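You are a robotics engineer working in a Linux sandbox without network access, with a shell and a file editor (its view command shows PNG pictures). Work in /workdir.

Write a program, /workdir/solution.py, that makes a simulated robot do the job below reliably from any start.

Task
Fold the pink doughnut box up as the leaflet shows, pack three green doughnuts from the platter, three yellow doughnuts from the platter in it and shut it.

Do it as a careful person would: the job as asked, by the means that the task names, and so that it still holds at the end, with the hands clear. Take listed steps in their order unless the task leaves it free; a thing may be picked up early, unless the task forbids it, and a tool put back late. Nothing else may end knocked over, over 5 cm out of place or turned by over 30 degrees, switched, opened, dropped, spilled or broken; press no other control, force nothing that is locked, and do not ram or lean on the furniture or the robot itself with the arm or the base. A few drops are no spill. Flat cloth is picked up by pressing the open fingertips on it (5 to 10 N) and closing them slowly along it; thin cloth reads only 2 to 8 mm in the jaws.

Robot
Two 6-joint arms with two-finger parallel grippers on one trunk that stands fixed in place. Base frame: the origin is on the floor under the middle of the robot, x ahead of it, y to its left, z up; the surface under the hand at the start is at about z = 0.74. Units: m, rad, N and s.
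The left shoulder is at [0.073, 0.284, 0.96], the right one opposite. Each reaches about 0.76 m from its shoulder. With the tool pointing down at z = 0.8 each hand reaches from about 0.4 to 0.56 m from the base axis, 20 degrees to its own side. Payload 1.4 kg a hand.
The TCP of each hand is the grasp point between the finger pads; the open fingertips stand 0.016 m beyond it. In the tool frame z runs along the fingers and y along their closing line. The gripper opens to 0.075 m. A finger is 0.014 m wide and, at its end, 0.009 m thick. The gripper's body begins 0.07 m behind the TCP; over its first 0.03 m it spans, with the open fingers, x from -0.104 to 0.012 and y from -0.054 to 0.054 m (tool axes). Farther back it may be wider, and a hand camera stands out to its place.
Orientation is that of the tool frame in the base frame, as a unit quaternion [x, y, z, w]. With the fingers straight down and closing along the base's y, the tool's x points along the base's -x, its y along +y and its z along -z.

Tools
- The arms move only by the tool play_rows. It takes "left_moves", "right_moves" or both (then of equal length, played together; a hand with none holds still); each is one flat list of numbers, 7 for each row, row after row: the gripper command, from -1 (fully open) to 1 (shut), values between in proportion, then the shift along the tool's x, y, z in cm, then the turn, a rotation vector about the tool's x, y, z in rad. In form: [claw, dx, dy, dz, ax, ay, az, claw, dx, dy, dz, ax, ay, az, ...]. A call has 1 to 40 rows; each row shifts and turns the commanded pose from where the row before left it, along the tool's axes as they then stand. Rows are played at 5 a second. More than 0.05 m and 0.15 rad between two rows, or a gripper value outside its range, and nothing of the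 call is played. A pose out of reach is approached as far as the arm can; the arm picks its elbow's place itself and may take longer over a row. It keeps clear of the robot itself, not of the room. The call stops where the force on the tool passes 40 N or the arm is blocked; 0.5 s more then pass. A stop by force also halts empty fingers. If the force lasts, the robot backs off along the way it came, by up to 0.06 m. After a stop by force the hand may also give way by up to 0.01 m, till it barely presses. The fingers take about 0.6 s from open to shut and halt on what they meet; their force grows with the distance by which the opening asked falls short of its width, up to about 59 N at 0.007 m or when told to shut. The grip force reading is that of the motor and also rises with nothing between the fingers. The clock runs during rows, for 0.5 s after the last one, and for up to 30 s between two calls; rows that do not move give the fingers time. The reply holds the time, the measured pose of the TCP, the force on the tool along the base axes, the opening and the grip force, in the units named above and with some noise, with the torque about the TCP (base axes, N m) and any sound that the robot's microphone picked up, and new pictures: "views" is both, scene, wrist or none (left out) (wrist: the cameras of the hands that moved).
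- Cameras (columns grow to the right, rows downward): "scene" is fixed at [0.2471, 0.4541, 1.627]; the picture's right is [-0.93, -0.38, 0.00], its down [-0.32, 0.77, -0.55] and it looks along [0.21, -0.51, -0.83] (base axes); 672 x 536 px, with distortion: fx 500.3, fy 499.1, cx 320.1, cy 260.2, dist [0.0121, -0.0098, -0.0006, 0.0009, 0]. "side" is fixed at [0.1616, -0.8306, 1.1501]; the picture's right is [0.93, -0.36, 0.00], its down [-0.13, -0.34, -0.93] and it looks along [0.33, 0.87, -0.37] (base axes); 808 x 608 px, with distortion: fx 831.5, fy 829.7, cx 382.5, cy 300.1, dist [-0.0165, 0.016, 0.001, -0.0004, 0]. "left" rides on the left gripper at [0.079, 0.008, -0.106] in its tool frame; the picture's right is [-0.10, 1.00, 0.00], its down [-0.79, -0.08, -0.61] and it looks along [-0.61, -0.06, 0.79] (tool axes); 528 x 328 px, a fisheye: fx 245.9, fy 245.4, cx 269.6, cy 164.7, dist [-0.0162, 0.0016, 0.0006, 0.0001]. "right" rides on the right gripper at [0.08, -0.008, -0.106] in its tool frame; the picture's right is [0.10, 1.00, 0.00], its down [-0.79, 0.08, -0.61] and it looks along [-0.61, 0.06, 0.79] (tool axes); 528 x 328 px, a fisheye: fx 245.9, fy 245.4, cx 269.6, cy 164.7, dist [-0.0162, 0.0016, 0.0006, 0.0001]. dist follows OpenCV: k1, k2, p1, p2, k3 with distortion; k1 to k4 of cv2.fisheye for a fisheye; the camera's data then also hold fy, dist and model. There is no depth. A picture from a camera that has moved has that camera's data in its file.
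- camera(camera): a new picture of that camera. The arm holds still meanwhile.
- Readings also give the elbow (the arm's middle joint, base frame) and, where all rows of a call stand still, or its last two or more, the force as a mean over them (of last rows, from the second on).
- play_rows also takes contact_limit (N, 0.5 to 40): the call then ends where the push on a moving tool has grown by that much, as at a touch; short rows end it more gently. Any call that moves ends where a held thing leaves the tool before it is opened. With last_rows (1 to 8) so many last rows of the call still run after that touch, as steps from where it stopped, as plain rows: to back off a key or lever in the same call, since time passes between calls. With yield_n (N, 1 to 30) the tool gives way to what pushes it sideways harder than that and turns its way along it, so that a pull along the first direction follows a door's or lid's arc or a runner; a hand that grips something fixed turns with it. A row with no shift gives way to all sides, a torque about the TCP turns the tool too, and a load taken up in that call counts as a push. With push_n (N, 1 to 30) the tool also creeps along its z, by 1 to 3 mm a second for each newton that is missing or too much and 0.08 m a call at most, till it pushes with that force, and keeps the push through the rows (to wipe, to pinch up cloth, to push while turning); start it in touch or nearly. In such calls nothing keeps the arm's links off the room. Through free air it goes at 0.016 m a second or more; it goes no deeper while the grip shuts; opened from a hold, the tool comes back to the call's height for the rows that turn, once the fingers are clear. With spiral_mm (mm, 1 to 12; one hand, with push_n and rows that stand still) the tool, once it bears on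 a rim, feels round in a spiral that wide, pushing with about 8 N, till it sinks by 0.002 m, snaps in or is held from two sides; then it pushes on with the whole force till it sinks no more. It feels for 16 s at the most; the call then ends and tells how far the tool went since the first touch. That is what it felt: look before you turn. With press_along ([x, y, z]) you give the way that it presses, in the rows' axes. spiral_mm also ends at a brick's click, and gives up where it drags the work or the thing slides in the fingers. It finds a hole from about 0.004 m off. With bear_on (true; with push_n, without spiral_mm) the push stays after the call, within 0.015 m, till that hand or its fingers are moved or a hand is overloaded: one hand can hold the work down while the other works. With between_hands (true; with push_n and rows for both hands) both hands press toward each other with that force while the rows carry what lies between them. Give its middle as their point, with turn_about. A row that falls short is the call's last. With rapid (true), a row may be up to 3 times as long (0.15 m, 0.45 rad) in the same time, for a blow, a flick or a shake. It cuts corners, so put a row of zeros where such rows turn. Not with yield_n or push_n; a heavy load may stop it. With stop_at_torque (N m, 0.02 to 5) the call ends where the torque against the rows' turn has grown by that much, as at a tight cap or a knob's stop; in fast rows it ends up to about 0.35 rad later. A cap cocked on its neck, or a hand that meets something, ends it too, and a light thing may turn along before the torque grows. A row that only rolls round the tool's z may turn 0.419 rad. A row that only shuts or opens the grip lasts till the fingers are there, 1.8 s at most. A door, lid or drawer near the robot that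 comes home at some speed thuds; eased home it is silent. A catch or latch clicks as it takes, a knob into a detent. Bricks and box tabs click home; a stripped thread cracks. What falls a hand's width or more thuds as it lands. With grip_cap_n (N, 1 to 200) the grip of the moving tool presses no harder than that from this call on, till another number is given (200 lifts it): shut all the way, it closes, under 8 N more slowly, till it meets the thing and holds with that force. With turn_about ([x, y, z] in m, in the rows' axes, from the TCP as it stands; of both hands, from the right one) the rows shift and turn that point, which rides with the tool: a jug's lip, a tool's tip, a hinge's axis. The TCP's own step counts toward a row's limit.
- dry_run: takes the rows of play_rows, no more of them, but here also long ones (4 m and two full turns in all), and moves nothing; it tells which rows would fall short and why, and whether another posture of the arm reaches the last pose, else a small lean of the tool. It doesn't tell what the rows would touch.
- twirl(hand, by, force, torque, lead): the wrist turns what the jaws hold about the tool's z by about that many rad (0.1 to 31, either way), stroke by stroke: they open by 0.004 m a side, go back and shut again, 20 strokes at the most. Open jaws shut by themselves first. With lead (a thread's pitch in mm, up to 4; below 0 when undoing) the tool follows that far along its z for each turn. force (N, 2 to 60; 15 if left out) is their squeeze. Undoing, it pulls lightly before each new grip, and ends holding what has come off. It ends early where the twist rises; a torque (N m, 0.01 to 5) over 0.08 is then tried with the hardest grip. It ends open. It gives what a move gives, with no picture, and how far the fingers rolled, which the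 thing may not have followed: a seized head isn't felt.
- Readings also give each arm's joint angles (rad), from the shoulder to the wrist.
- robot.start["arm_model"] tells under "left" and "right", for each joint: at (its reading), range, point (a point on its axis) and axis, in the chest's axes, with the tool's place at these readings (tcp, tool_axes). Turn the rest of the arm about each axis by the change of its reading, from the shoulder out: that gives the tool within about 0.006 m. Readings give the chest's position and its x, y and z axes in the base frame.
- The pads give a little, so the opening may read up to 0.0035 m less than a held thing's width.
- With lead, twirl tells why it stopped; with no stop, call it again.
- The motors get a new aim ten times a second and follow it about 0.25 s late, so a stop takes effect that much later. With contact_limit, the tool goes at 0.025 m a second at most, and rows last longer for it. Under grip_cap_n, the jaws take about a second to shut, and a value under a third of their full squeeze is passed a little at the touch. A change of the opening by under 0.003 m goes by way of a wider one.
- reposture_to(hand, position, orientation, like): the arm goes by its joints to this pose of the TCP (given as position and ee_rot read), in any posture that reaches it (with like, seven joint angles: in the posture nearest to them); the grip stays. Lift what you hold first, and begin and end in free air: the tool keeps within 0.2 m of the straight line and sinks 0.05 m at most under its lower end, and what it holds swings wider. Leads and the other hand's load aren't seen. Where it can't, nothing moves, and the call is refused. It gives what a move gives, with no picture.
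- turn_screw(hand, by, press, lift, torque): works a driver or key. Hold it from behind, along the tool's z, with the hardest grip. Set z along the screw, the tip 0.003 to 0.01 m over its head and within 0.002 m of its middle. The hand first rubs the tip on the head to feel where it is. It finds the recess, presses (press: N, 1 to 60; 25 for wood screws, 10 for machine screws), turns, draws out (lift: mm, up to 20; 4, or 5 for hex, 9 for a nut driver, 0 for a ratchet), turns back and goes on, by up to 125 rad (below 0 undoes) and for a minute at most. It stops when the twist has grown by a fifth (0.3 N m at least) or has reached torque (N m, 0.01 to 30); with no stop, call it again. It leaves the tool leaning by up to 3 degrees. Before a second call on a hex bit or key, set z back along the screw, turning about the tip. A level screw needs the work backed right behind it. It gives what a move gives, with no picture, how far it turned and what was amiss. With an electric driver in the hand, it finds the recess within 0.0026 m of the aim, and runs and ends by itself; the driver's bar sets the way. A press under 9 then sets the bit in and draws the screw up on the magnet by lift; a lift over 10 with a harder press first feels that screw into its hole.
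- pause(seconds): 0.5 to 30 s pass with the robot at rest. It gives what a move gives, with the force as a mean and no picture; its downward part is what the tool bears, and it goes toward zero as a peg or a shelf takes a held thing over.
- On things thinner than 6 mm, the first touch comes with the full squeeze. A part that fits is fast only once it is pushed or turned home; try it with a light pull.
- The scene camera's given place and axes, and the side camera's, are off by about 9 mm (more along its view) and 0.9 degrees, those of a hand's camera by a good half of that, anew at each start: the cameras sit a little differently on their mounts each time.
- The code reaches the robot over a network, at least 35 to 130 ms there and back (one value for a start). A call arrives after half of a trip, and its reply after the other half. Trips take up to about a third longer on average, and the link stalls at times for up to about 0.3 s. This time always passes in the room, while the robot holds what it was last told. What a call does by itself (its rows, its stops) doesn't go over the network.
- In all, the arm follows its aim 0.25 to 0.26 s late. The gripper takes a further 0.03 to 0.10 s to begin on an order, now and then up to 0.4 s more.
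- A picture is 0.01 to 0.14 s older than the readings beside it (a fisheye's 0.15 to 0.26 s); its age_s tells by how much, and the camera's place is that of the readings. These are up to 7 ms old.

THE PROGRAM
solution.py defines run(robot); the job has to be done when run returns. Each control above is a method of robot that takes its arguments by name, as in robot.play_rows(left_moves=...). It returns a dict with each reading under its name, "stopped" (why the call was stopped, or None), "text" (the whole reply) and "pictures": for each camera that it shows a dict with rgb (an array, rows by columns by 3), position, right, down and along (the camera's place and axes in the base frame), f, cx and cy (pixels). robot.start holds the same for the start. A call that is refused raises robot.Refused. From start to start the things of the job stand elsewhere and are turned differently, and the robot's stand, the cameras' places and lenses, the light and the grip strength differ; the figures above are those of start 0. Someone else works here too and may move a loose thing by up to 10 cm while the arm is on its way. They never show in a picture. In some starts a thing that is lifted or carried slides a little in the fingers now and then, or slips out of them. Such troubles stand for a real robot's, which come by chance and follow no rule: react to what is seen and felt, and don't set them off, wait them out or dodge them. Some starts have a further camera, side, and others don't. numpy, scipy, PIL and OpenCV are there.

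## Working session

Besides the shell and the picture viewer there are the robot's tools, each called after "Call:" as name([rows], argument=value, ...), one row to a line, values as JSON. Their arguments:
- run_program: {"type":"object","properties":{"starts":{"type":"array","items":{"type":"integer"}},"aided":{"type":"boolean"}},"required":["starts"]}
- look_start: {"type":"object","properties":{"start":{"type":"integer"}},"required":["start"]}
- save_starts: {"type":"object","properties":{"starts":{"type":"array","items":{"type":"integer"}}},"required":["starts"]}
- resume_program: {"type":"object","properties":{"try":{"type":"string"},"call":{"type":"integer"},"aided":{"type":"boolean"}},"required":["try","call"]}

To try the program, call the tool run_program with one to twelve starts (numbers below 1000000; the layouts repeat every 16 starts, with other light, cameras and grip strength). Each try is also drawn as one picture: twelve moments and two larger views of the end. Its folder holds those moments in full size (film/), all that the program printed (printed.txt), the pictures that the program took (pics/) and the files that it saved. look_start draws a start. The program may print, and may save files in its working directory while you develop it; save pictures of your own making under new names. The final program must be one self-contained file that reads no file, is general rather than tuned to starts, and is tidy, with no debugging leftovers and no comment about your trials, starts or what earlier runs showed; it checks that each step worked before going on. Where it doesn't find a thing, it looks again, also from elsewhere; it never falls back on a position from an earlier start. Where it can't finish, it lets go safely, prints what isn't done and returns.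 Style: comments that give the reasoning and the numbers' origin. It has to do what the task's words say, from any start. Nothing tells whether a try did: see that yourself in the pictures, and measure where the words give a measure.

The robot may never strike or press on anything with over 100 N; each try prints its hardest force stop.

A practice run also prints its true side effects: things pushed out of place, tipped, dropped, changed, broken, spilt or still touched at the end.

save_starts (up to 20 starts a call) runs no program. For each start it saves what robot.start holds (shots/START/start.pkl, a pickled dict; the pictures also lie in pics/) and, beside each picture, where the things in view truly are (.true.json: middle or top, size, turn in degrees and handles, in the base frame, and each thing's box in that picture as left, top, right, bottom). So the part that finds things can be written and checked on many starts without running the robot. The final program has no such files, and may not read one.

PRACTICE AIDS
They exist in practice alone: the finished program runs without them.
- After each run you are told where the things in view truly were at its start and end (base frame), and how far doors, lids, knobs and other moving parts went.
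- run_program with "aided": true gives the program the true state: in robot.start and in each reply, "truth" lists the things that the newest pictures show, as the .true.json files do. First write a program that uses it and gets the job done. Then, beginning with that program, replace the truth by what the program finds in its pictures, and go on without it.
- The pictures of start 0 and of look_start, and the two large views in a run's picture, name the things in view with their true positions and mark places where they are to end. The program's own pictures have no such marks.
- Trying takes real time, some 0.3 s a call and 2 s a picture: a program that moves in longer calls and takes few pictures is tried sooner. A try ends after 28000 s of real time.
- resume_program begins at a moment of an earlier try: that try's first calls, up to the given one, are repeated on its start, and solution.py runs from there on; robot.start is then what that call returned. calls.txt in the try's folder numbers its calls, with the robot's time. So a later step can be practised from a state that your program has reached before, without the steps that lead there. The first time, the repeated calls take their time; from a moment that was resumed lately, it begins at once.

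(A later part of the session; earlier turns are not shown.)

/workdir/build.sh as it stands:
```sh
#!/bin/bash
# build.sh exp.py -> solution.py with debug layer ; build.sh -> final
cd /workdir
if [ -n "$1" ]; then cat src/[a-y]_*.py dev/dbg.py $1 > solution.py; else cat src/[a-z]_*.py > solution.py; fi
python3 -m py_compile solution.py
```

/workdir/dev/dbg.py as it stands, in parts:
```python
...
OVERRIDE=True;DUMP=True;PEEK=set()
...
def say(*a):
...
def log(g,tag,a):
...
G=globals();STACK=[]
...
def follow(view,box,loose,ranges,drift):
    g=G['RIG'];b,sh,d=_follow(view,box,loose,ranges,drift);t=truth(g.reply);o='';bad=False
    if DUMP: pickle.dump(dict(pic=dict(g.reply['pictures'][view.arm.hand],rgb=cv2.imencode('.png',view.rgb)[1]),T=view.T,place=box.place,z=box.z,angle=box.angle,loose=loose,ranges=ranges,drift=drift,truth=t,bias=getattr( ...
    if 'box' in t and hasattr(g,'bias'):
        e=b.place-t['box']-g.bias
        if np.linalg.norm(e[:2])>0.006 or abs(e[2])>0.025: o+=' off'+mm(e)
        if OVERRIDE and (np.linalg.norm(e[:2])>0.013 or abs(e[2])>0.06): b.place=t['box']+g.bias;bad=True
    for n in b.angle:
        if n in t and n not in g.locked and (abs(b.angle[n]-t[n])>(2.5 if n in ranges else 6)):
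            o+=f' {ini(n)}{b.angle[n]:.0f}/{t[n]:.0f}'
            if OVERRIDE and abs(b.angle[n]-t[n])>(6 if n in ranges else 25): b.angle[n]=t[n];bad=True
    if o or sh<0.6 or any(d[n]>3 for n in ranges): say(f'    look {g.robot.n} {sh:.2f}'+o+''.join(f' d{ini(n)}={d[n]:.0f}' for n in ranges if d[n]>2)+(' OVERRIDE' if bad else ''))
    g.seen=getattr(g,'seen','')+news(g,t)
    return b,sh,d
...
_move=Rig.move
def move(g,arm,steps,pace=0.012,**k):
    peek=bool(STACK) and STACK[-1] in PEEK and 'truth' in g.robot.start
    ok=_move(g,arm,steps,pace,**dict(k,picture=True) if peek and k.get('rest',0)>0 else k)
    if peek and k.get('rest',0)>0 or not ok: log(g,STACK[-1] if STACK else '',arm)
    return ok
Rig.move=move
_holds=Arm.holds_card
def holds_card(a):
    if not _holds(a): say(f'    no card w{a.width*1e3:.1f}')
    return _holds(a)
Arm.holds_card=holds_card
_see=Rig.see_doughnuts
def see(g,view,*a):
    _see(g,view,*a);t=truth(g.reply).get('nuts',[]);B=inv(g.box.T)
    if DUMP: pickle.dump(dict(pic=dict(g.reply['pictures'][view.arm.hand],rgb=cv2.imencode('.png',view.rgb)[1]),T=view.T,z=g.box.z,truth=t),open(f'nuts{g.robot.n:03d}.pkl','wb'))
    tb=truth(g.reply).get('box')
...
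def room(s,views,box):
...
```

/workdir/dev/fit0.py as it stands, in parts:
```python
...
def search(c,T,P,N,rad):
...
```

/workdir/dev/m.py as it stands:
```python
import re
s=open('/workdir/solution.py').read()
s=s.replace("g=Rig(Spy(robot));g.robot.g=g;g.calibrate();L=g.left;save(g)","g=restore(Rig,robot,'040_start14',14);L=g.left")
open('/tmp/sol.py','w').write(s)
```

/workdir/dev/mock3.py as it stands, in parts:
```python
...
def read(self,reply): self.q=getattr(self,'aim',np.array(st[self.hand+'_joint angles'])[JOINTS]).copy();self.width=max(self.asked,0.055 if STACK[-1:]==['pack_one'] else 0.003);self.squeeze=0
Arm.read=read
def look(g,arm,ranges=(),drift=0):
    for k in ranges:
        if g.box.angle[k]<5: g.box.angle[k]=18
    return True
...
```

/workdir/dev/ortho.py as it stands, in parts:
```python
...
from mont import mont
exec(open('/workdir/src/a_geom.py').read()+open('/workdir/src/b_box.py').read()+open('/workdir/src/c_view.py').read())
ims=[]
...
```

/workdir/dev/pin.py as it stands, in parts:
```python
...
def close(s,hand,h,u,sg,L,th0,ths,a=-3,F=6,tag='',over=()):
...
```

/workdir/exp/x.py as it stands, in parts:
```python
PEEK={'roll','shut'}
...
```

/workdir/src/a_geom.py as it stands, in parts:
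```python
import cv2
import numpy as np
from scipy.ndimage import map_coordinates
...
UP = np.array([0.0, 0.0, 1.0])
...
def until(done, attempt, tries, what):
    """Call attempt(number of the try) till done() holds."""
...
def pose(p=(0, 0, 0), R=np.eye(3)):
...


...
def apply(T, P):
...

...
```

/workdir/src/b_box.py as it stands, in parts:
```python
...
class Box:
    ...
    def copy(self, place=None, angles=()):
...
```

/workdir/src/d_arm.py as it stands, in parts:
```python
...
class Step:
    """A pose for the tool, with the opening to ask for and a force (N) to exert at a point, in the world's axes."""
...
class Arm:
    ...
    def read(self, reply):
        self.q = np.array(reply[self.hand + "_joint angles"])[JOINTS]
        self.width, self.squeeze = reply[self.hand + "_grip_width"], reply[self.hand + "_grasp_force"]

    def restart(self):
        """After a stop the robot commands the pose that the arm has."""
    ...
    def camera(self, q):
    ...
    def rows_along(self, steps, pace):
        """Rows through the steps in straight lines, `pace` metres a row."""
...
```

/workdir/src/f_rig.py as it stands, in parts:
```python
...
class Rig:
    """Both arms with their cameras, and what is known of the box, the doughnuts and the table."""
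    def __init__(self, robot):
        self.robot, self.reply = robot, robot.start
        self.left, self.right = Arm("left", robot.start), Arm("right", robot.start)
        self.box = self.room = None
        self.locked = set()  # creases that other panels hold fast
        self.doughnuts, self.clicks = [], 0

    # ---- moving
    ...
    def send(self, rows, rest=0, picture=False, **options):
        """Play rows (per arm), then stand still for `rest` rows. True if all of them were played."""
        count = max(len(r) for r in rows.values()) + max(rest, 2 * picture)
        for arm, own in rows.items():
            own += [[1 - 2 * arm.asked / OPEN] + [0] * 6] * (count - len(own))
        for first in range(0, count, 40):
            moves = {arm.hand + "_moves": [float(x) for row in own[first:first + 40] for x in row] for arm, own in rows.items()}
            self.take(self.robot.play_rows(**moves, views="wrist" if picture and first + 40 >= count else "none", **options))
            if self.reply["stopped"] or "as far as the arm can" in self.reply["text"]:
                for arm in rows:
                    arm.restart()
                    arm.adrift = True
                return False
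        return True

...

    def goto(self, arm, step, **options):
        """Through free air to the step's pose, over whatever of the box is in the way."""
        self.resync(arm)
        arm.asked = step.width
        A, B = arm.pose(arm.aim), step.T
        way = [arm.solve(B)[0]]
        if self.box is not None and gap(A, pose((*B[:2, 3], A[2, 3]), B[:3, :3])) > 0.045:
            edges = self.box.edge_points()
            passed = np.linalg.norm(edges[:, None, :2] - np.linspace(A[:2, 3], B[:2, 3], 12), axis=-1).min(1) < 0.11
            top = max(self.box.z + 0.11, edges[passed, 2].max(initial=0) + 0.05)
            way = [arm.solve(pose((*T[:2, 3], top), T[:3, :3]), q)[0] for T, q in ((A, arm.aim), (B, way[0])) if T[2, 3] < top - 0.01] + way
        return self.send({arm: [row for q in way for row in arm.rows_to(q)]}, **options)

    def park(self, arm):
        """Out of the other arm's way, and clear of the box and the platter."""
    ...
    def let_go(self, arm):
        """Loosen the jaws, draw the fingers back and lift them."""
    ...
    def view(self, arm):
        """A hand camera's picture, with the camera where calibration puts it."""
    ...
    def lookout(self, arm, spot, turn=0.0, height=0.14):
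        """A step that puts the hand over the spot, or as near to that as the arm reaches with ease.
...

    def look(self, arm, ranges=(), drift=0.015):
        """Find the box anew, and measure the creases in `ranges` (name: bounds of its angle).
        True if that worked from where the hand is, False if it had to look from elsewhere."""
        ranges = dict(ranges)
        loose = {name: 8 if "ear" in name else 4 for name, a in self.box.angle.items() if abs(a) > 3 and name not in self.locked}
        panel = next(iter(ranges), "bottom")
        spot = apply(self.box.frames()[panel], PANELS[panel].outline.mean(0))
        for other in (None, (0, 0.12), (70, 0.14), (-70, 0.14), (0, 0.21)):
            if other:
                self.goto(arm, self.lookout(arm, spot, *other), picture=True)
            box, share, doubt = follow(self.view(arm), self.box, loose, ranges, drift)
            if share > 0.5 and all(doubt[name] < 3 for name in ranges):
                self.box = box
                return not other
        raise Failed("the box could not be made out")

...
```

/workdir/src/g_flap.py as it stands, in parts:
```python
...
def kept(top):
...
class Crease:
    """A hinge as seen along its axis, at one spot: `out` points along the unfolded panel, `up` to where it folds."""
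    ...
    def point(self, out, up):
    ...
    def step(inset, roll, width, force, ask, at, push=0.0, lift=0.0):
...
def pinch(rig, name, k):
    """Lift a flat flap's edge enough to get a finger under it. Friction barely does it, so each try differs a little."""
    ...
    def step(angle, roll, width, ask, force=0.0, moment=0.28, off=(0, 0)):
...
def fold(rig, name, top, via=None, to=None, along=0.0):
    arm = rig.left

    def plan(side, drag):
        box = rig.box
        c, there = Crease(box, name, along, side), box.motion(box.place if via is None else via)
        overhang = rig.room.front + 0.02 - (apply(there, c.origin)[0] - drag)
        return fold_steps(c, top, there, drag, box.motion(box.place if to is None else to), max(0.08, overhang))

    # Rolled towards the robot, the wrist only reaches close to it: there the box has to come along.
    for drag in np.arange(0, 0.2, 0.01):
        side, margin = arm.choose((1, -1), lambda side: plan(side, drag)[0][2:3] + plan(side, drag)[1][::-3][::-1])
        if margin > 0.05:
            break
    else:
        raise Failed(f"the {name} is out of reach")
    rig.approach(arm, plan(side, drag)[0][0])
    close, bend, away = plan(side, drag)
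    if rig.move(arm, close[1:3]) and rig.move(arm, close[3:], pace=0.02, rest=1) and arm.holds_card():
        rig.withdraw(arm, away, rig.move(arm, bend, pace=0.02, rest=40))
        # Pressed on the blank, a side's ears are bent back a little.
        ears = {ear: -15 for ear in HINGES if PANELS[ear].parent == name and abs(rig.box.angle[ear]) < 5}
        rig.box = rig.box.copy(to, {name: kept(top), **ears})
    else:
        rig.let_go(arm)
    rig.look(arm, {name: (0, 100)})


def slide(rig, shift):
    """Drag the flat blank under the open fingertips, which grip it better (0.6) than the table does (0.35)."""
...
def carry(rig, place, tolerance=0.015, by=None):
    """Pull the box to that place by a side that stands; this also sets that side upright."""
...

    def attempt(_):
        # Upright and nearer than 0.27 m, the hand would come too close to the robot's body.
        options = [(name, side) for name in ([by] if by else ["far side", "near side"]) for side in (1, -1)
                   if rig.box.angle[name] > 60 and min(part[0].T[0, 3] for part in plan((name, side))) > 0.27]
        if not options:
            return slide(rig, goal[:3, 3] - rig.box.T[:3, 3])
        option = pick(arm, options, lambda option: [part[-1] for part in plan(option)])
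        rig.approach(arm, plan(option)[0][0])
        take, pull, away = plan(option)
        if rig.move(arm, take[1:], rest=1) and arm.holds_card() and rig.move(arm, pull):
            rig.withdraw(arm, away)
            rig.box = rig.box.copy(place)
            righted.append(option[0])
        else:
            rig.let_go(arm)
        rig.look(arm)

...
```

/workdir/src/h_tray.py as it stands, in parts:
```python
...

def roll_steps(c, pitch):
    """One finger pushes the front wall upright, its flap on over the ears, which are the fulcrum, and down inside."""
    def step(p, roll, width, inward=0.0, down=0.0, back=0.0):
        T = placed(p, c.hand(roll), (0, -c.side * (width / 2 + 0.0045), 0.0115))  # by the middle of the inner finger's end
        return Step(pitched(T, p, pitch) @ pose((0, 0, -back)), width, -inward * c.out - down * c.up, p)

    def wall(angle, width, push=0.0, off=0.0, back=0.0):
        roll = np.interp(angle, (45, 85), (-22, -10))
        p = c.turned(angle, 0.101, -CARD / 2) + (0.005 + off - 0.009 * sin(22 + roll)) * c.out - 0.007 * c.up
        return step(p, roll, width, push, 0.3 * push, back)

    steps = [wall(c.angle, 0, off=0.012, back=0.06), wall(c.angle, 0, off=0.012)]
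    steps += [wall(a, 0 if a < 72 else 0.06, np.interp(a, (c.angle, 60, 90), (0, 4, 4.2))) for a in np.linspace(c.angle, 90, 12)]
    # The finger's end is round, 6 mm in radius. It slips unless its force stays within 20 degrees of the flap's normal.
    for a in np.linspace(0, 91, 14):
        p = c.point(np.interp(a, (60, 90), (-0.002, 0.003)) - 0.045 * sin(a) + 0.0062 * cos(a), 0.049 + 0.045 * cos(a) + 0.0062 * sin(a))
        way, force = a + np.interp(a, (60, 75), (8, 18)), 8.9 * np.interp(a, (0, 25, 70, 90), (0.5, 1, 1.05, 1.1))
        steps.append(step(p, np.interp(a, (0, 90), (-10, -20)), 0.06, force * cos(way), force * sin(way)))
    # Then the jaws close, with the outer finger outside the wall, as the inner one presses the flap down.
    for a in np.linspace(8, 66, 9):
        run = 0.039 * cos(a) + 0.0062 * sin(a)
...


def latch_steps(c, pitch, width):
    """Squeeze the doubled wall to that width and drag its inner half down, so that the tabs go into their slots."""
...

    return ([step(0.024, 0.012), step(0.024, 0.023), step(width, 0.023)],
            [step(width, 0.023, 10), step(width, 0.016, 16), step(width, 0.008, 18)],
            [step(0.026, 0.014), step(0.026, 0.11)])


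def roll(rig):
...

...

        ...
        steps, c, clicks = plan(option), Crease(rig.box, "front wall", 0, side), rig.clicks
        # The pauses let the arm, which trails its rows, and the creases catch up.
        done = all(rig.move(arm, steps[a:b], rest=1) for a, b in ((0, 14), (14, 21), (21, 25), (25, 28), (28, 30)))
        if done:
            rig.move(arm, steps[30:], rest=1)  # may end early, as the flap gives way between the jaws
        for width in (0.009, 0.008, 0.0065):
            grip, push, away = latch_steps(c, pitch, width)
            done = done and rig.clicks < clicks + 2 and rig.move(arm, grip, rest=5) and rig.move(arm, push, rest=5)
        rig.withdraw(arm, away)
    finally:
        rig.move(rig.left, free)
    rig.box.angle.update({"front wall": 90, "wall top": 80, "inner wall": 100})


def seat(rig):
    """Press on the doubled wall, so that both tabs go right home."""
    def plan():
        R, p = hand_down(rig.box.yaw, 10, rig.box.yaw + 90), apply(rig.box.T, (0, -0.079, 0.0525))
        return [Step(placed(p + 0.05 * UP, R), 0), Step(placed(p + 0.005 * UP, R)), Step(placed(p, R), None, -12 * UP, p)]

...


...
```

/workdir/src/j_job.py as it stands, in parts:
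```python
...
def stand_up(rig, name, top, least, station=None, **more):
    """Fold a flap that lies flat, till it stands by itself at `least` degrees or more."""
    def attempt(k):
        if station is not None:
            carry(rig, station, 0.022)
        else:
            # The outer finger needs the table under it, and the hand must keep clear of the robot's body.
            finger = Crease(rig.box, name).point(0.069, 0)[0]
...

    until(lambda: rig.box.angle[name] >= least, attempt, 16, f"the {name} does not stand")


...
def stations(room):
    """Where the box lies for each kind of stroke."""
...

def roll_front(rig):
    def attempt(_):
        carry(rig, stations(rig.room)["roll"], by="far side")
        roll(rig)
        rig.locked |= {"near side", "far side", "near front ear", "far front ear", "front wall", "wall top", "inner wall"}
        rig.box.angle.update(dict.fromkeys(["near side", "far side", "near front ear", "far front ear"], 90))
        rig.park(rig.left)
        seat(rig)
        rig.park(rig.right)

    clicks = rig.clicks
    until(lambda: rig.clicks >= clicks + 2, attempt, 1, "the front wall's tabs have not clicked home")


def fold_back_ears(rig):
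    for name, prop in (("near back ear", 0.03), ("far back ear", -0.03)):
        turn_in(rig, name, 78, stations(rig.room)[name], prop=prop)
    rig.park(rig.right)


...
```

```bash
cd /workdir && python3 - <<'EOF'
import re
def sub(path, old, new, count=1):
    s=open(path).read()
    assert old in s, (path, old)
    open(path,'w').write(s.replace(old,new,count))
sub('src/a_geom.py','import cv2\n','import re\n\nimport cv2\n')
f='src/f_rig.py'
sub(f,'''        count = max(len(r) for r in rows.values()) + max(rest, 2 * picture)
''','''        # The arm swings out for a second, and a hand camera's picture is a quarter of a second old.
        count = max(len(r) for r in rows.values()) + max(rest, 5 * picture)
''')
sub(f,'''                for arm in rows:
                    arm.restart()
''','''                self.last_row = first + int(re.search(r"row (\\d+)|$", self.reply["text"]).group(1) or 1)
                for arm in rows:
                    arm.restart()
''')
sub(f,'''        self.doughnuts, self.clicks = [], 0
''','''        self.doughnuts, self.clicks, self.last_row = [], 0, 0
''')
sub(f,'''    def goto(self, arm, step, **options):''','''    def squeeze(self, arm, steps, pace=0.012, **options):
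        """Like move, for card that is meant to give way between the jaws. The robot takes that for a slip, so go on."""
        for _ in range(6):
            parts = [arm.rows_along([step], pace) for step in steps]
            if self.send({arm: sum(parts, [])}, **options):
                return True
            if "left the tool" not in self.reply["text"]:
                break
            steps = steps[min(np.searchsorted(np.cumsum([len(part) for part in parts]), self.last_row), len(steps) - 1):]
        return False

    def goto(self, arm, step, **options):''')
sub(f,'''    def look(self, arm, ranges=(), drift=0.015):
        """Find the box anew, and measure the creases in `ranges` (name: bounds of its angle).
        True if that worked from where the hand is, False if it had to look from elsewhere."""
        ranges = dict(ranges)
        loose = {name: 8 if "ear" in name else 4 for name, a in self.box.angle.items() if abs(a) > 3 and name not in self.locked}
''','''    def look(self, arm, ranges=(), drift=0.015, shapes=({},)):
        """Find the box anew, and measure the creases in `ranges` (name: bounds of its angle).
        Of the `shapes` (name: angle) that it may have taken, the one that fits best is kept.
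        True if that worked from where the hand is, False if it had to look from elsewhere."""
        def fit(view, box):
            loose = {name: 8 if "ear" in name else 4 for name, a in box.angle.items() if abs(a) > 3 and name not in self.locked}
            return follow(view, box, loose, ranges, drift)

        ranges = dict(ranges)
''')
sub(f,'''            box, share, doubt = follow(self.view(arm), self.box, loose, ranges, drift)
            if share > 0.5 and all(doubt[name] < 3 for name in ranges):''','''            view = self.view(arm)
            box, share, doubt = max((fit(view, self.box.copy(angles=shape)) for shape in shapes), key=lambda found: found[1])
            if share > 0.5 and all(doubt[name] < 5 for name in ranges):''')
sub('src/d_arm.py','''        self.width, self.squeeze = reply[self.hand + "_grip_width"], reply[self.hand + "_grasp_force"]''','''        self.width = reply[self.hand + "_grip_width"]''')
sub('src/g_flap.py','rig.move(arm, close[3:], pace=0.02, rest=1)','rig.squeeze(arm, close[3:], pace=0.02, rest=1)')
h='src/h_tray.py'
sub(h,'''    return ([step(0.024, 0.012), step(0.024, 0.023), step(width, 0.023)],
            [step(width, 0.023, 10), step(width, 0.016, 16), step(width, 0.008, 18)],
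            [step(0.026, 0.014), step(0.026, 0.11)])''','''    eased = step(0.01, 0.012).T
    return ([step(0.024, 0.012), step(0.024, 0.023), step(width, 0.023)],
            [step(width, 0.023, 10), step(width, 0.016, 16), step(width, 0.008, 18)],
            [Step(eased), Step(eased, 0.03), Step(pose(0.11 * UP) @ eased)])''')
s=open(h).read()
a=s.index("        # The pauses let the arm, which trails"); b=s.index("def seat(rig)")
s=s[:a]+'''        # The pauses let the arm, which trails its rows, and the creases catch up.
        done = all(rig.squeeze(arm, steps[a:b], rest=1) for a, b in ((0, 14), (14, 21), (21, 25), (25, 28), (28, 30), (30, None)))
        for width in (0.009, 0.008, 0.0065) if done else ():
            grip, push, away = latch_steps(c, pitch, width)
            if rig.clicks >= clicks + 2 or not (rig.squeeze(arm, grip, rest=5) and rig.squeeze(arm, push, rest=5)):
                break
        if not done or not rig.squeeze(arm, away, pace=0.02):
            rig.let_go(arm)
    finally:
        rig.move(rig.left, free)
    rig.park(arm)
    rig.goto(rig.left, rig.lookout(rig.left, apply(rig.box.T, (0, -0.06, 0))), picture=True)
    rig.look(rig.left, {"front wall": (20, 92)}, shapes=[ROLLED] if rig.clicks > clicks else [ROLLED, SPRUNG, {}])


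'''+s[b:]
s=s.replace('''def roll_steps(c, pitch):''','''ROLLED = {"front wall": 90, "wall top": 80, "inner wall": 100}
SPRUNG = {"front wall": 50, "wall top": 54, "inner wall": 43}  # what the creases keep if the tabs don't hold


def roll_steps(c, pitch):''')
s=s.replace('''def seat(rig):
    """Press on the doubled wall, so that both tabs go right home."""''','''def seat(rig, x):
    """Press on the doubled wall at x along it, so that the tabs go right home."""''').replace("apply(rig.box.T, (0, -0.079, 0.0525))","apply(rig.box.T, (x, -0.079, 0.0525))")
open(h,'w').write(s)
j='src/j_job.py'
s=open(j).read()
a=s.index("def roll_front(rig)"); b=s.index("def fold_back_ears")
s=s[:a]+'''def roll_front(rig):
    def attempt(_):
        carry(rig, stations(rig.room)["roll"], by="far side")
        roll(rig)

    def press(k):
        rig.park(rig.left)
        seat(rig, (0, 0.05, -0.05)[k % 3])

    clicks = rig.clicks
    until(lambda: rig.box.angle["front wall"] > 80, attempt, 3, "the front wall does not stay rolled over the ears")
    held = {**ROLLED, **dict.fromkeys(["near side", "far side", "near front ear", "far front ear"], 90)}
    rig.box, rig.locked = rig.box.copy(angles=held), set(held)
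    until(lambda: rig.clicks >= clicks + 2, press, 6, "the front wall's tabs have not clicked home")
    rig.park(rig.right)


'''+s[b:]
a=s.index("            # The outer finger needs the table"); b=s.index("    until(lambda: rig.box.angle[name] >= least, attempt, 16")
s=s[:a]+'''            # The outer finger needs the table under it, the hand must keep clear of the robot's body,
            # and right of y = 0.08 the left arm does not reach.
            c = Crease(rig.box, name)
            dx = max(rig.room.front + 0.005 - c.point(0.069, 0)[0], 0.268 - c.point(0.026, 0)[0])
            shift = np.maximum((dx, 0.08 - rig.box.place[1], 0), 0)
            if shift.max() > 0.01:
                return slide(rig, shift)
        # A finger gets under an edge at about 15 degrees; where it has just failed to, the edge must come up farther.
        if rig.box.angle[name] < (22 if strokes[-1] is fold else 13):
            pinch(rig, name, strokes.count(pinch))
            strokes.append(pinch)
        else:
            fold(rig, name, top, **more)
            strokes.append(fold)

    strokes = [None]
'''+s[b:]
s=s.replace('''    def attempt(k):
        if station is not None:''','''    def attempt(_):
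        if station is not None:''')
open(j,'w').write(s)
d='dev/dbg.py'
sub(d,'''Rig.move=move
''','''Rig.move=move
_squeeze=Rig.squeeze
def squeeze(g,arm,steps,pace=0.012,**k):
    peek=bool(STACK) and STACK[-1] in PEEK and 'truth' in g.robot.start
    ok=_squeeze(g,arm,steps,pace,**k)
    if peek and k.get('rest',0)>0: g.reply=dict(g.reply,**g.robot.camera(camera=arm.hand))
    if peek and k.get('rest',0)>0 or not ok: log(g,STACK[-1] if STACK else '',arm)
    return ok
Rig.squeeze=squeeze
''')
sub(d,'''    ok=_move(g,arm,steps,pace,**dict(k,picture=True) if peek and k.get('rest',0)>0 else k)
''','''    ok=_move(g,arm,steps,pace,**k)
    if peek and k.get('rest',0)>0: g.reply=dict(g.reply,**g.robot.camera(camera=arm.hand))
''')
sub(d,'''    if not _holds(a): say(f'    no card w{a.width*1e3:.1f}')''','''    if not _holds(a):
        g=G['RIG'];sq=g.reply[a.hand+'_grasp_force']
        if 'truth' in g.robot.start: g.reply=dict(g.reply,**g.robot.camera(camera=a.hand))
        log(g,f'no card sq{sq:.0f}',a)''')
sub(d,"if OVERRIDE and abs(b.angle[n]-t[n])>(6 if n in ranges else 25): b.angle[n]=t[n];bad=True","if OVERRIDE and abs(b.angle[n]-t[n])>(6 if n in ranges else 25) and not (STACK[-1:]==['roll'] and ranges): b.angle[n]=t[n];bad=True")
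s=open('dev/mock3.py').read()
s=s.replace("def look(g,arm,ranges=(),drift=0):\n","def look(g,arm,ranges=(),drift=0,shapes=({},)):\n    g.box.angle.update(shapes[0])\n")
open('dev/mock3.py','w').write(s)
EOF
grep -n "squeeze" src/*.py | cut -c1-140; ./build.sh exp/x.py && python3 dev/mock3.py 14 && tail -5 /tmp/mock_start14/log.txt
```

```text
src/f_rig.py:54:    def squeeze(self, arm, steps, pace=0.012, **options):
src/g_flap.py:57:    """The inner finger presses the card down behind the hinge, the outer one squeezes the cut edge,
src/g_flap.py:134:        # Ask for just so much less as gives the squeeze that bends the crease (8400 N a metre).
src/g_flap.py:164:    if rig.move(arm, close[1:3]) and rig.squeeze(arm, close[3:], pace=0.02, rest=1) and arm.holds_card():
src/h_tray.py:175:        done = all(rig.squeeze(arm, steps[a:b], rest=1) for a, b in ((0, 14), (14, 21), (21, 25), (25, 28), (28, 30), (30,
src/h_tray.py:178:            if rig.clicks >= clicks + 2 or not (rig.squeeze(arm, grip, rest=5) and rig.squeeze(arm, push, rest=5)):
src/h_tray.py:180:        if not done or not rig.squeeze(arm, away, pace=0.02):
ALL DONE
    put right [0,-30,15] axes [123,123,-985] [-696,-696,-174]
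  207 pack_one  at[370,140,0]
DONE 8 pack call 217 t668 cpu40
  217 shut  at[370,140,0]
DONE 9 shut_lid call 235 t715 cpu40
```

Call:
run_program(starts=[110,105,101,98], aided=true)

```text
start 110: the program ran to its end; ended at 455 s after 140 calls; force stops 1, the hardest at 40 N; side effects: none; picture: runs/081_start110/film.png
truly, at the start (base frame, m): pink doughnut box middle [0.449, 0.243, 0.741], turned -5.0 degrees; green doughnut middle [0.445, -0.131, 0.755], turned -69.0 degrees; pink doughnut box inside top [0.449, 0.245, 0.743], turned -5.0 degrees; green doughnut middle [0.385, -0.039, 0.755], turned 78.0 degrees; green doughnut middle [0.537, -0.07, 0.755], turned 2.0 degrees; yellow doughnut middle [0.522, -0.147, 0.755], turned 73.0 degrees; yellow doughnut middle [0.369, -0.115, 0.755], turned 149.0 degrees; yellow doughnut middle [0.461, -0.055, 0.755], turned -140.0 degrees; pink doughnut box left side middle [0.316, 0.255, 0.741], turned to 0.0 degrees (shut 90.0, open 0.0); pink doughnut box left front ear middle [0.307, 0.148, 0.741], turned to -0.0 degrees (shut 90.0, open 0.0); platter middle [0.453, -0.093, 0.746], turned -102.0 degrees; pink doughnut box front wall middle [0.44, 0.138, 0.741], turned to -0.0 degrees (shut 90.0, open 0.0); pink doughnut box wall top middle [0.437, 0.11, 0.741], turned to -0.0 degrees (shut 90.0, open 0.0); pink doughnut box inner wall middle [0.435, 0.083, 0.741], turned to -0.0 degrees (shut 90.0, open 0.0); pink doughnut box left back ear middle [0.326, 0.361, 0.741], turned to 0.0 degrees (shut 90.0, open 0.0); pink doughnut box back wall middle [0.459, 0.349, 0.741], turned to -0.0 degrees (shut 90.0, open 0.0)
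truly, at the end (base frame, m): pink doughnut box middle [0.368, 0.198, 0.741], turned 0.0 degrees; green doughnut middle [0.445, -0.131, 0.755], turned -69.0 degrees; pink doughnut box inside top [0.368, 0.2, 0.743], turned 0.0 degrees; green doughnut middle [0.385, -0.039, 0.755], turned 78.0 degrees; green doughnut middle [0.537, -0.07, 0.755], turned 2.0 degrees; yellow doughnut middle [0.522, -0.147, 0.755], turned 73.0 degrees; yellow doughnut middle [0.369, -0.115, 0.755], turned 149.0 degrees; yellow doughnut middle [0.461, -0.055, 0.755], turned -140.0 degrees; pink doughnut box right side middle [0.477, 0.197, 0.766], turned to 90.2 degrees (shut 90.0, open 0.0); pink doughnut box right back ear middle [0.486, 0.302, 0.766], turned to -18.1 degrees (shut 90.0, open 0.0); pink doughnut box right front ear middle [0.447, 0.119, 0.766], turned to 89.6 degrees (shut 90.0, open 0.0); pink doughnut box wall top middle [0.367, 0.12, 0.791], turned to 85.0 degrees (shut 90.0, open 0.0); pink doughnut box inner wall middle [0.367, 0.124, 0.767], turned to 94.1 degrees (shut 90.0, open 0.0); pink doughnut box front wall middle [0.367, 0.116, 0.766], turned to 89.4 degrees (shut 90.0, open 0.0); pink doughnut box back wall middle [0.369, 0.304, 0.742], turned to 0.0 degrees (shut 90.0, open 0.0); box leaflet middle [0.754, 0.181, 0.873], turned -79.0 degrees
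truly, parts that move: pink doughnut box left side turns from 90 (shut) to 0 (open) degrees: 0 at the start, 0 to 149.4 on the way, 89.4 at the end; pink doughnut box left front ear turns from 90 (shut) to 0 (open) degrees: -0 at the start, -33.6 to 145.3 on the way, 89.6 at the end; pink doughnut box front wall turns from 90 (shut) to 0 (open) degrees: -0 at the start, -0 to 90.8 on the way, 89.4 at the end; pink doughnut box wall top turns from 90 (shut) to 0 (open) degrees: -0 at the start, -0 to 98.5 on the way, 85 at the end; pink doughnut box inner wall turns from 90 (shut) to 0 (open) degrees: -0 at the start, -0 to 101.1 on the way, 94.1 at the end; pink doughnut box left back ear turns from 90 (shut) to 0 (open) degrees: 0 at the start, -34 to 0.1 on the way, -15.8 at the end; pink doughnut box back wall turns from 90 (shut) to 0 (open) degrees: -0 at the start, -1.6 to 0.2 on the way, 0 at the end; pink doughnut box left lid wing turns from 90 (shut) to 0 (open) degrees: 0 at the start, 0 to 0 on the way, 0 at the end
FAILED 5 Failed('the box could not be moved to where it is worked on')

start 105: the program ran to its end; ended at 446 s after 116 calls; force stops 0; side effects: none; picture: runs/081_start105/film.png
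truly, at the start (base frame, m): pink doughnut box middle [0.399, 0.183, 0.741], turned 3.0 degrees; green doughnut middle [0.341, -0.255, 0.755], turned -73.0 degrees; pink doughnut box inside top [0.399, 0.184, 0.743], turned 3.0 degrees; green doughnut middle [0.288, -0.158, 0.755], turned 74.0 degrees; green doughnut middle [0.437, -0.201, 0.755], turned -2.0 degrees; yellow doughnut middle [0.266, -0.233, 0.755], turned 145.0 degrees; yellow doughnut middle [0.416, -0.276, 0.755], turned 69.0 degrees; yellow doughnut middle [0.363, -0.18, 0.755], turned -144.0 degrees; pink doughnut box left front ear middle [0.27, 0.069, 0.741], turned to -0.0 degrees (shut 90.0, open 0.0); pink doughnut box wall top middle [0.405, 0.049, 0.741], turned to -0.0 degrees (shut 90.0, open 0.0); pink doughnut box left side middle [0.265, 0.176, 0.741], turned to 0.0 degrees (shut 90.0, open 0.0); pink doughnut box inner wall middle [0.406, 0.021, 0.741], turned to -0.0 degrees (shut 90.0, open 0.0); pink doughnut box front wall middle [0.404, 0.076, 0.741], turned to -0.0 degrees (shut 90.0, open 0.0); platter middle [0.352, -0.217, 0.746], turned -106.0 degrees; pink doughnut box left back ear middle [0.26, 0.282, 0.741], turned to 0.0 degrees (shut 90.0, open 0.0); pink doughnut box right front ear middle [0.537, 0.081, 0.741], turned to -0.0 degrees (shut 90.0, open 0.0)
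truly, at the end (base frame, m): pink doughnut box middle [0.376, 0.183, 0.741], turned -1.0 degrees; green doughnut middle [0.341, -0.255, 0.755], turned -73.0 degrees; pink doughnut box inside top [0.376, 0.185, 0.743], turned -1.0 degrees; green doughnut middle [0.288, -0.158, 0.755], turned 74.0 degrees; green doughnut middle [0.437, -0.201, 0.755], turned -2.0 degrees; yellow doughnut middle [0.266, -0.233, 0.755], turned 145.0 degrees; yellow doughnut middle [0.416, -0.276, 0.755], turned 69.0 degrees; yellow doughnut middle [0.363, -0.18, 0.755], turned -144.0 degrees; pink doughnut box wall top middle [0.374, 0.105, 0.792], turned to 70.3 degrees (shut 90.0, open 0.0); pink doughnut box left front ear middle [0.294, 0.106, 0.766], turned to 89.6 degrees (shut 90.0, open 0.0); pink doughnut box inner wall middle [0.375, 0.109, 0.769], turned to 106.2 degrees (shut 90.0, open 0.0); pink doughnut box front wall middle [0.374, 0.102, 0.766], turned to 89.6 degrees (shut 90.0, open 0.0); pink doughnut box left side middle [0.266, 0.185, 0.766], turned to 89.3 degrees (shut 90.0, open 0.0); pink doughnut box right front ear middle [0.454, 0.104, 0.766], turned to 89.6 degrees (shut 90.0, open 0.0); pink doughnut box right side middle [0.485, 0.182, 0.766], turned to 90.0 degrees (shut 90.0, open 0.0); pink doughnut box left back ear middle [0.262, 0.29, 0.766], turned to -13.5 degrees (shut 90.0, open 0.0)
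truly, parts that move: pink doughnut box left front ear turns from 90 (shut) to 0 (open) degrees: -0 at the start, -29.6 to 144.7 on the way, 89.6 at the end; pink doughnut box wall top turns from 90 (shut) to 0 (open) degrees: -0 at the start, -0 to 97.8 on the way, 70.3 at the end; pink doughnut box left side turns from 90 (shut) to 0 (open) degrees: 0 at the start, 0 to 148.6 on the way, 89.3 at the end; pink doughnut box inner wall turns from 90 (shut) to 0 (open) degrees: -0 at the start, -0 to 109.4 on the way, 106.2 at the end; pink doughnut box front wall turns from 90 (shut) to 0 (open) degrees: -0 at the start, -0 to 90.8 on the way, 89.6 at the end; pink doughnut box left back ear turns from 90 (shut) to 0 (open) degrees: 0 at the start, -30.1 to 0.1 on the way, -13.5 at the end; pink doughnut box right front ear turns from 90 (shut) to 0 (open) degrees: -0 at the start, -39 to 137 on the way, 89.6 at the end; pink doughnut box left lid wing turns from 90 (shut) to 0 (open) degrees: 0 at the start, 0 to 0.5 on the way, 0.5 at the end
FAILED 4 Failed("the front wall's tabs have not clicked home")

start 101: the program ran to its end; ended at 970 s after 270 calls; force stops 0; side effects: none; picture: runs/081_start101/film.png
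truly, at the start (base frame, m): pink doughnut box middle [0.394, 0.25, 0.741], turned -16.0 degrees; green doughnut middle [0.322, -0.102, 0.755], turned -179.0 degrees; pink doughnut box inside top [0.394, 0.252, 0.743], turned -16.0 degrees; green doughnut middle [0.429, -0.077, 0.755], turned -32.0 degrees; green doughnut middle [0.347, -0.21, 0.755], turned -108.0 degrees; yellow doughnut middle [0.388, -0.143, 0.755], turned 110.0 degrees; yellow doughnut middle [0.281, -0.169, 0.755], turned -37.0 degrees; yellow doughnut middle [0.363, -0.036, 0.755], turned 39.0 degrees; platter middle [0.355, -0.123, 0.746], turned 148.0 degrees; pink doughnut box inner wall middle [0.349, 0.095, 0.741], turned to -0.0 degrees (shut 90.0, open 0.0); pink doughnut box left front ear middle [0.236, 0.184, 0.741], turned to -0.0 degrees (shut 90.0, open 0.0); pink doughnut box wall top middle [0.357, 0.122, 0.741], turned to -0.0 degrees (shut 90.0, open 0.0); pink doughnut box front wall middle [0.365, 0.148, 0.741], turned to -0.0 degrees (shut 90.0, open 0.0); pink doughnut box left side middle [0.266, 0.287, 0.741], turned to 0.0 degrees (shut 90.0, open 0.0); pink doughnut box right front ear middle [0.493, 0.11, 0.741], turned to -0.0 degrees (shut 90.0, open 0.0); pink doughnut box right side middle [0.522, 0.214, 0.741], turned to 0.0 degrees (shut 90.0, open 0.0)
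truly, at the end (base frame, m): pink doughnut box middle [0.397, 0.135, 0.741], turned -1.0 degrees; green doughnut middle [0.458, 0.17, 0.754], turned -76.0 degrees; pink doughnut box inside top [0.397, 0.137, 0.743], turned -1.0 degrees; green doughnut middle [0.333, 0.103, 0.754], turned 137.0 degrees; green doughnut middle [0.394, 0.169, 0.754], turned -107.0 degrees; yellow doughnut middle [0.329, 0.166, 0.754], turned 39.0 degrees; yellow doughnut middle [0.453, 0.103, 0.754], turned -120.0 degrees; yellow doughnut middle [0.387, 0.114, 0.754], turned 85.0 degrees; purple t-shirt middle [0.375, -0.523, 0.77]; washing basket middle [0.37, -0.515, 0.762], turned -90.0 degrees; platter middle [0.355, -0.123, 0.746], turned 149.0 degrees; pink doughnut box left back ear middle [0.316, 0.215, 0.766], turned to 89.8 degrees (shut 90.0, open 0.0); pink doughnut box back wall middle [0.398, 0.217, 0.766], turned to 90.3 degrees (shut 90.0, open 0.0); pink doughnut box right back ear middle [0.48, 0.213, 0.766], turned to 89.8 degrees (shut 90.0, open 0.0); pink doughnut box left lid wing middle [0.292, 0.139, 0.768], turned to 87.9 degrees (shut 90.0, open 0.0); pink doughnut box left side middle [0.288, 0.137, 0.766], turned to 89.5 degrees (shut 90.0, open 0.0)
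truly, parts that move: pink doughnut box inner wall turns from 90 (shut) to 0 (open) degrees: -0 at the start, -0 to 110.5 on the way, 98.4 at the end; pink doughnut box left front ear turns from 90 (shut) to 0 (open) degrees: -0 at the start, -30 to 145.3 on the way, 89.6 at the end; pink doughnut box wall top turns from 90 (shut) to 0 (open) degrees: -0 at the start, -0 to 97.6 on the way, 80.6 at the end; pink doughnut box front wall turns from 90 (shut) to 0 (open) degrees: -0 at the start, -0 to 90.7 on the way, 89.5 at the end; pink doughnut box left side turns from 90 (shut) to 0 (open) degrees: 0 at the start, 0 to 148.6 on the way, 89.5 at the end; pink doughnut box right front ear turns from 90 (shut) to 0 (open) degrees: -0 at the start, -37.4 to 138 on the way, 89.6 at the end; pink doughnut box right side turns from 90 (shut) to 0 (open) degrees: 0 at the start, 0 to 150.6 on the way, 88.7 at the end; pink doughnut box left back ear turns from 90 (shut) to 0 (open) degrees: 0 at the start, -30.5 to 144.4 on the way, 89.8 at the end
ALL DONE

start 98: the program ran to its end; ended at 505 s after 151 calls; force stops 1, the hardest at 40 N; side effects: none; picture: runs/081_start98/film.png
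truly, at the start (base frame, m): pink doughnut box middle [0.403, 0.178, 0.741], turned -12.0 degrees; green doughnut middle [0.382, -0.198, 0.755], turned -28.0 degrees; pink doughnut box inside top [0.403, 0.18, 0.743], turned -12.0 degrees; green doughnut middle [0.276, -0.167, 0.755], turned 119.0 degrees; green doughnut middle [0.413, -0.092, 0.755], turned 43.0 degrees; yellow doughnut middle [0.45, -0.16, 0.755], turned 114.0 degrees; yellow doughnut middle [0.314, -0.236, 0.755], turned -170.0 degrees; yellow doughnut middle [0.344, -0.13, 0.755], turned -99.0 degrees; pink doughnut box left front ear middle [0.25, 0.1, 0.741], turned to -0.0 degrees (shut 90.0, open 0.0); pink doughnut box wall top middle [0.376, 0.047, 0.741], turned to -0.0 degrees (shut 90.0, open 0.0); pink doughnut box inner wall middle [0.37, 0.02, 0.741], turned to -0.0 degrees (shut 90.0, open 0.0); pink doughnut box front wall middle [0.381, 0.074, 0.741], turned to -0.0 degrees (shut 90.0, open 0.0); pink doughnut box left side middle [0.272, 0.205, 0.741], turned to 0.0 degrees (shut 90.0, open 0.0); platter middle [0.363, -0.164, 0.746], turned -61.0 degrees; pink doughnut box right front ear middle [0.512, 0.046, 0.741], turned to -0.0 degrees (shut 90.0, open 0.0); pink doughnut box left back ear middle [0.294, 0.309, 0.741], turned to 0.0 degrees (shut 90.0, open 0.0)
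truly, at the end (base frame, m): pink doughnut box middle [0.37, 0.186, 0.742], turned -2.0 degrees; green doughnut middle [0.382, -0.198, 0.755], turned -28.0 degrees; pink doughnut box inside top [0.37, 0.188, 0.743], turned -2.0 degrees; green doughnut middle [0.276, -0.167, 0.755], turned 119.0 degrees; green doughnut middle [0.413, -0.092, 0.755], turned 43.0 degrees; yellow doughnut middle [0.45, -0.16, 0.755], turned 114.0 degrees; yellow doughnut middle [0.314, -0.236, 0.755], turned -170.0 degrees; yellow doughnut middle [0.344, -0.13, 0.755], turned -99.0 degrees; pink doughnut box right side middle [0.479, 0.182, 0.766], turned to 90.1 degrees (shut 90.0, open 0.0); pink doughnut box right front ear middle [0.446, 0.104, 0.766], turned to 89.6 degrees (shut 90.0, open 0.0); pink doughnut box right back ear middle [0.491, 0.286, 0.766], turned to -18.3 degrees (shut 90.0, open 0.0); pink doughnut box wall top middle [0.367, 0.107, 0.791], turned to 80.7 degrees (shut 90.0, open 0.0); pink doughnut box inner wall middle [0.367, 0.111, 0.768], turned to 98.4 degrees (shut 90.0, open 0.0); box leaflet middle [0.708, 0.162, 0.873], turned -99.0 degrees; pink doughnut box front wall middle [0.367, 0.104, 0.766], turned to 89.5 degrees (shut 90.0, open 0.0); pink doughnut box back wall middle [0.374, 0.292, 0.742], turned to -0.1 degrees (shut 90.0, open 0.0)
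truly, parts that move: pink doughnut box left front ear turns from 90 (shut) to 0 (open) degrees: -0 at the start, -30.4 to 144 on the way, 89.6 at the end; pink doughnut box wall top turns from 90 (shut) to 0 (open) degrees: -0 at the start, -0 to 97.9 on the way, 80.7 at the end; pink doughnut box inner wall turns from 90 (shut) to 0 (open) degrees: -0 at the start, -0 to 109.2 on the way, 98.4 at the end; pink doughnut box front wall turns from 90 (shut) to 0 (open) degrees: -0 at the start, -0 to 90.9 on the way, 89.5 at the end; pink doughnut box left side turns from 90 (shut) to 0 (open) degrees: 0 at the start, 0 to 148.8 on the way, 89.2 at the end; pink doughnut box right front ear turns from 90 (shut) to 0 (open) degrees: -0 at the start, -39.9 to 135.1 on the way, 89.6 at the end; pink doughnut box left back ear turns from 90 (shut) to 0 (open) degrees: 0 at the start, -30.9 to 0.1 on the way, -13.9 at the end; pink doughnut box left lid wing turns from 90 (shut) to 0 (open) degrees: 0 at the start, 0 to 0.3 on the way, 0.3 at the end
FAILED 5 Failed('the box could not be moved to where it is worked on')
```

```bash
cd /workdir; for s in 110 105; do echo == $s; sed -n '/DONE 3/,$p' runs/081_start$s/log.txt | cut -c1-150 | grep -v "^    look"; done; echo == 98;  sed -n '/DONE 4/,$p' runs/081_start98/log.txt | cut -c1-150 | head -8
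```

```text
== 110
DONE 3 lift_front call 81 t325 cpu68
  81 carry  at[363,191,-9] fs=89 ffe=81 fw=22
    90 roll r[-3,-113,82] e[-4,7,-4] F[0,-2,1] w60.3 box[3,-4,-7] iw=5 wt=7 fw=90 nfe=90 ffe=90 ns=87
    92 roll r[-3,-87,66] e[-4,0,-10] F[0,-5,6] w60.1 box[3,-4,-7] wt=45 iw=13 nfe=97 ffe=94
    94 roll r[-2,-81,45] e[-3,-8,-13] F[1,0,8] w60.6 box[3,-4,-7] wt=85 ffe=96 ns=89
    96 roll r[-1,-86,26] e[-2,-15,-15] F[1,3,8] w60.7 box[3,-4,-7] wt=98 iw=36 nfe=92 ffe=92
    98 roll r[-5,-84,12] e[-5,-21,-22] F[1,4,9] w50.8 box[3,-5,-7] iw=57 ns=91
    100 roll r[-8,-73,6] e[-8,0,-7] F[-1,-1,5] w26.4 box[3,-9,-7] iw=65 wt=93 nfe=90 ffe=90
  TXT 101 stopped in row 9 (right hand): the held thing left the tool;  the meas
  TXT 102 heard: click, click
    103 roll r[4,-67,28] e[4,11,4] F[0,0,-2] w9.6 box[10,8,-7] wt=80 iw=99
    105 roll r[4,-68,8] e[4,10,-1] F[0,-1,19] w9.9 box[10,5,-7] iw=94 wt=85
  85 roll  at[371,188,-13]
DONE 4 roll_front call 110 t392 cpu77
    113 no card sq39 l[124,5,55] e[15,5,26] F[-2,-1,6] w0.0 box[0,-1,7]
    119 no card sq40 l[125,2,57] e[16,2,29] F[-2,-1,6] w0.0 box[3,-1,14]
    125 no card sq39 l[124,2,55] e[15,2,26] F[-1,-1,5] w0.1 box[2,1,15]
    131 no card sq39 l[125,3,55] e[16,3,26] F[-1,-1,5] w0.0 box[2,0,16]
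    137 no card sq40 l[125,3,53] e[16,3,25] F[-2,-1,5] w0.0 box[3,0,13]
  110 carry  Failed at[370,191,-17]
FAILED 5 turning the back ears in Failed('the box could not be moved to where it is worked on') 
== 105
DONE 3 lift_front call 67 t306 cpu61
  67 carry  at[370,190,1] fs=84 fs=89 fw=23
    76 roll r[1,-111,86] e[1,9,0] F[0,-2,2] w60.1 box[3,-4,-16] iw=6 wt=8 fw=90 nfe=90 ffe=90 ns=86
    78 roll r[2,-82,69] e[1,5,-7] F[0,-4,6] w60.2 box[3,-4,-16] wt=45 iw=13 nfe=95 ffe=94
    80 roll r[1,-77,42] e[1,-3,-16] F[1,1,8] w60.7 box[3,-4,-16] wt=90 ns=89
    82 roll r[1,-88,24] e[1,-17,-17] F[1,3,8] w61.0 box[3,-4,-16] wt=98 iw=44 nfe=91 ffe=91
    84 roll r[-2,-86,11] e[-2,-22,-23] F[1,3,10] w51.3 box[3,-5,-16] iw=61
  TXT 85 stopped in row 8 (right hand): the held thing left the tool;  the meas
    87 roll r[-4,-60,7] e[-4,13,-6] F[0,0,1] w25.1 box[3,6,-33] iw=77 fw=88 wt=83
    89 roll r[-1,-69,11] e[-1,9,-14] F[1,2,-6] w10.3 box[4,6,-16] iw=107 wt=70
  TXT 90 stopped in row 11 (right hand): the held thing left the tool;  the mea
  TXT 91 right hand out of reach, approached as far as the arm can: row 4 (row 4: the arm would meet the
    92 roll r[-5,-75,3] e[0,0,0] F[0,0,0] w10.6 box[2,-2,-16] fw=90 iw=109
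  71 roll  at[367,180,-17]
  98 seat  at[363,186,-17]
  101 seat  at[367,186,-16]
  104 seat  at[364,186,-8] iw=108
  107 seat  at[364,185,-18]
  110 seat  at[367,187,-17]
  113 seat  at[365,186,-9]
FAILED 4 rolling the front wall over the ears Failed("the front wall's tabs have not clicked home") 
== 98
DONE 4 roll_front call 121 t444 cpu89
    124 no card sq40 l[125,1,61] e[16,1,33] F[-2,-2,7] w0.1 box[0,3,18]
    130 no card sq40 l[127,0,63] e[18,0,35] F[-2,-2,8] w0.0 box[1,3,17]
    136 no card sq40 l[125,0,60] e[16,0,32] F[-2,-2,7] w0.2 box[0,3,14]
    142 no card sq40 l[126,0,63] e[17,0,35] F[-2,-2,8] w0.0 box[1,3,17]
    148 no card sq40 l[126,0,63] e[17,0,35] F[-2,-2,8] w0.0 box[1,3,16]
  121 carry  Failed at[366,193,-1] wt=81 iw=98
FAILED 5 turning the back ears in Failed('the box could not be moved to where it is worked on') 
```

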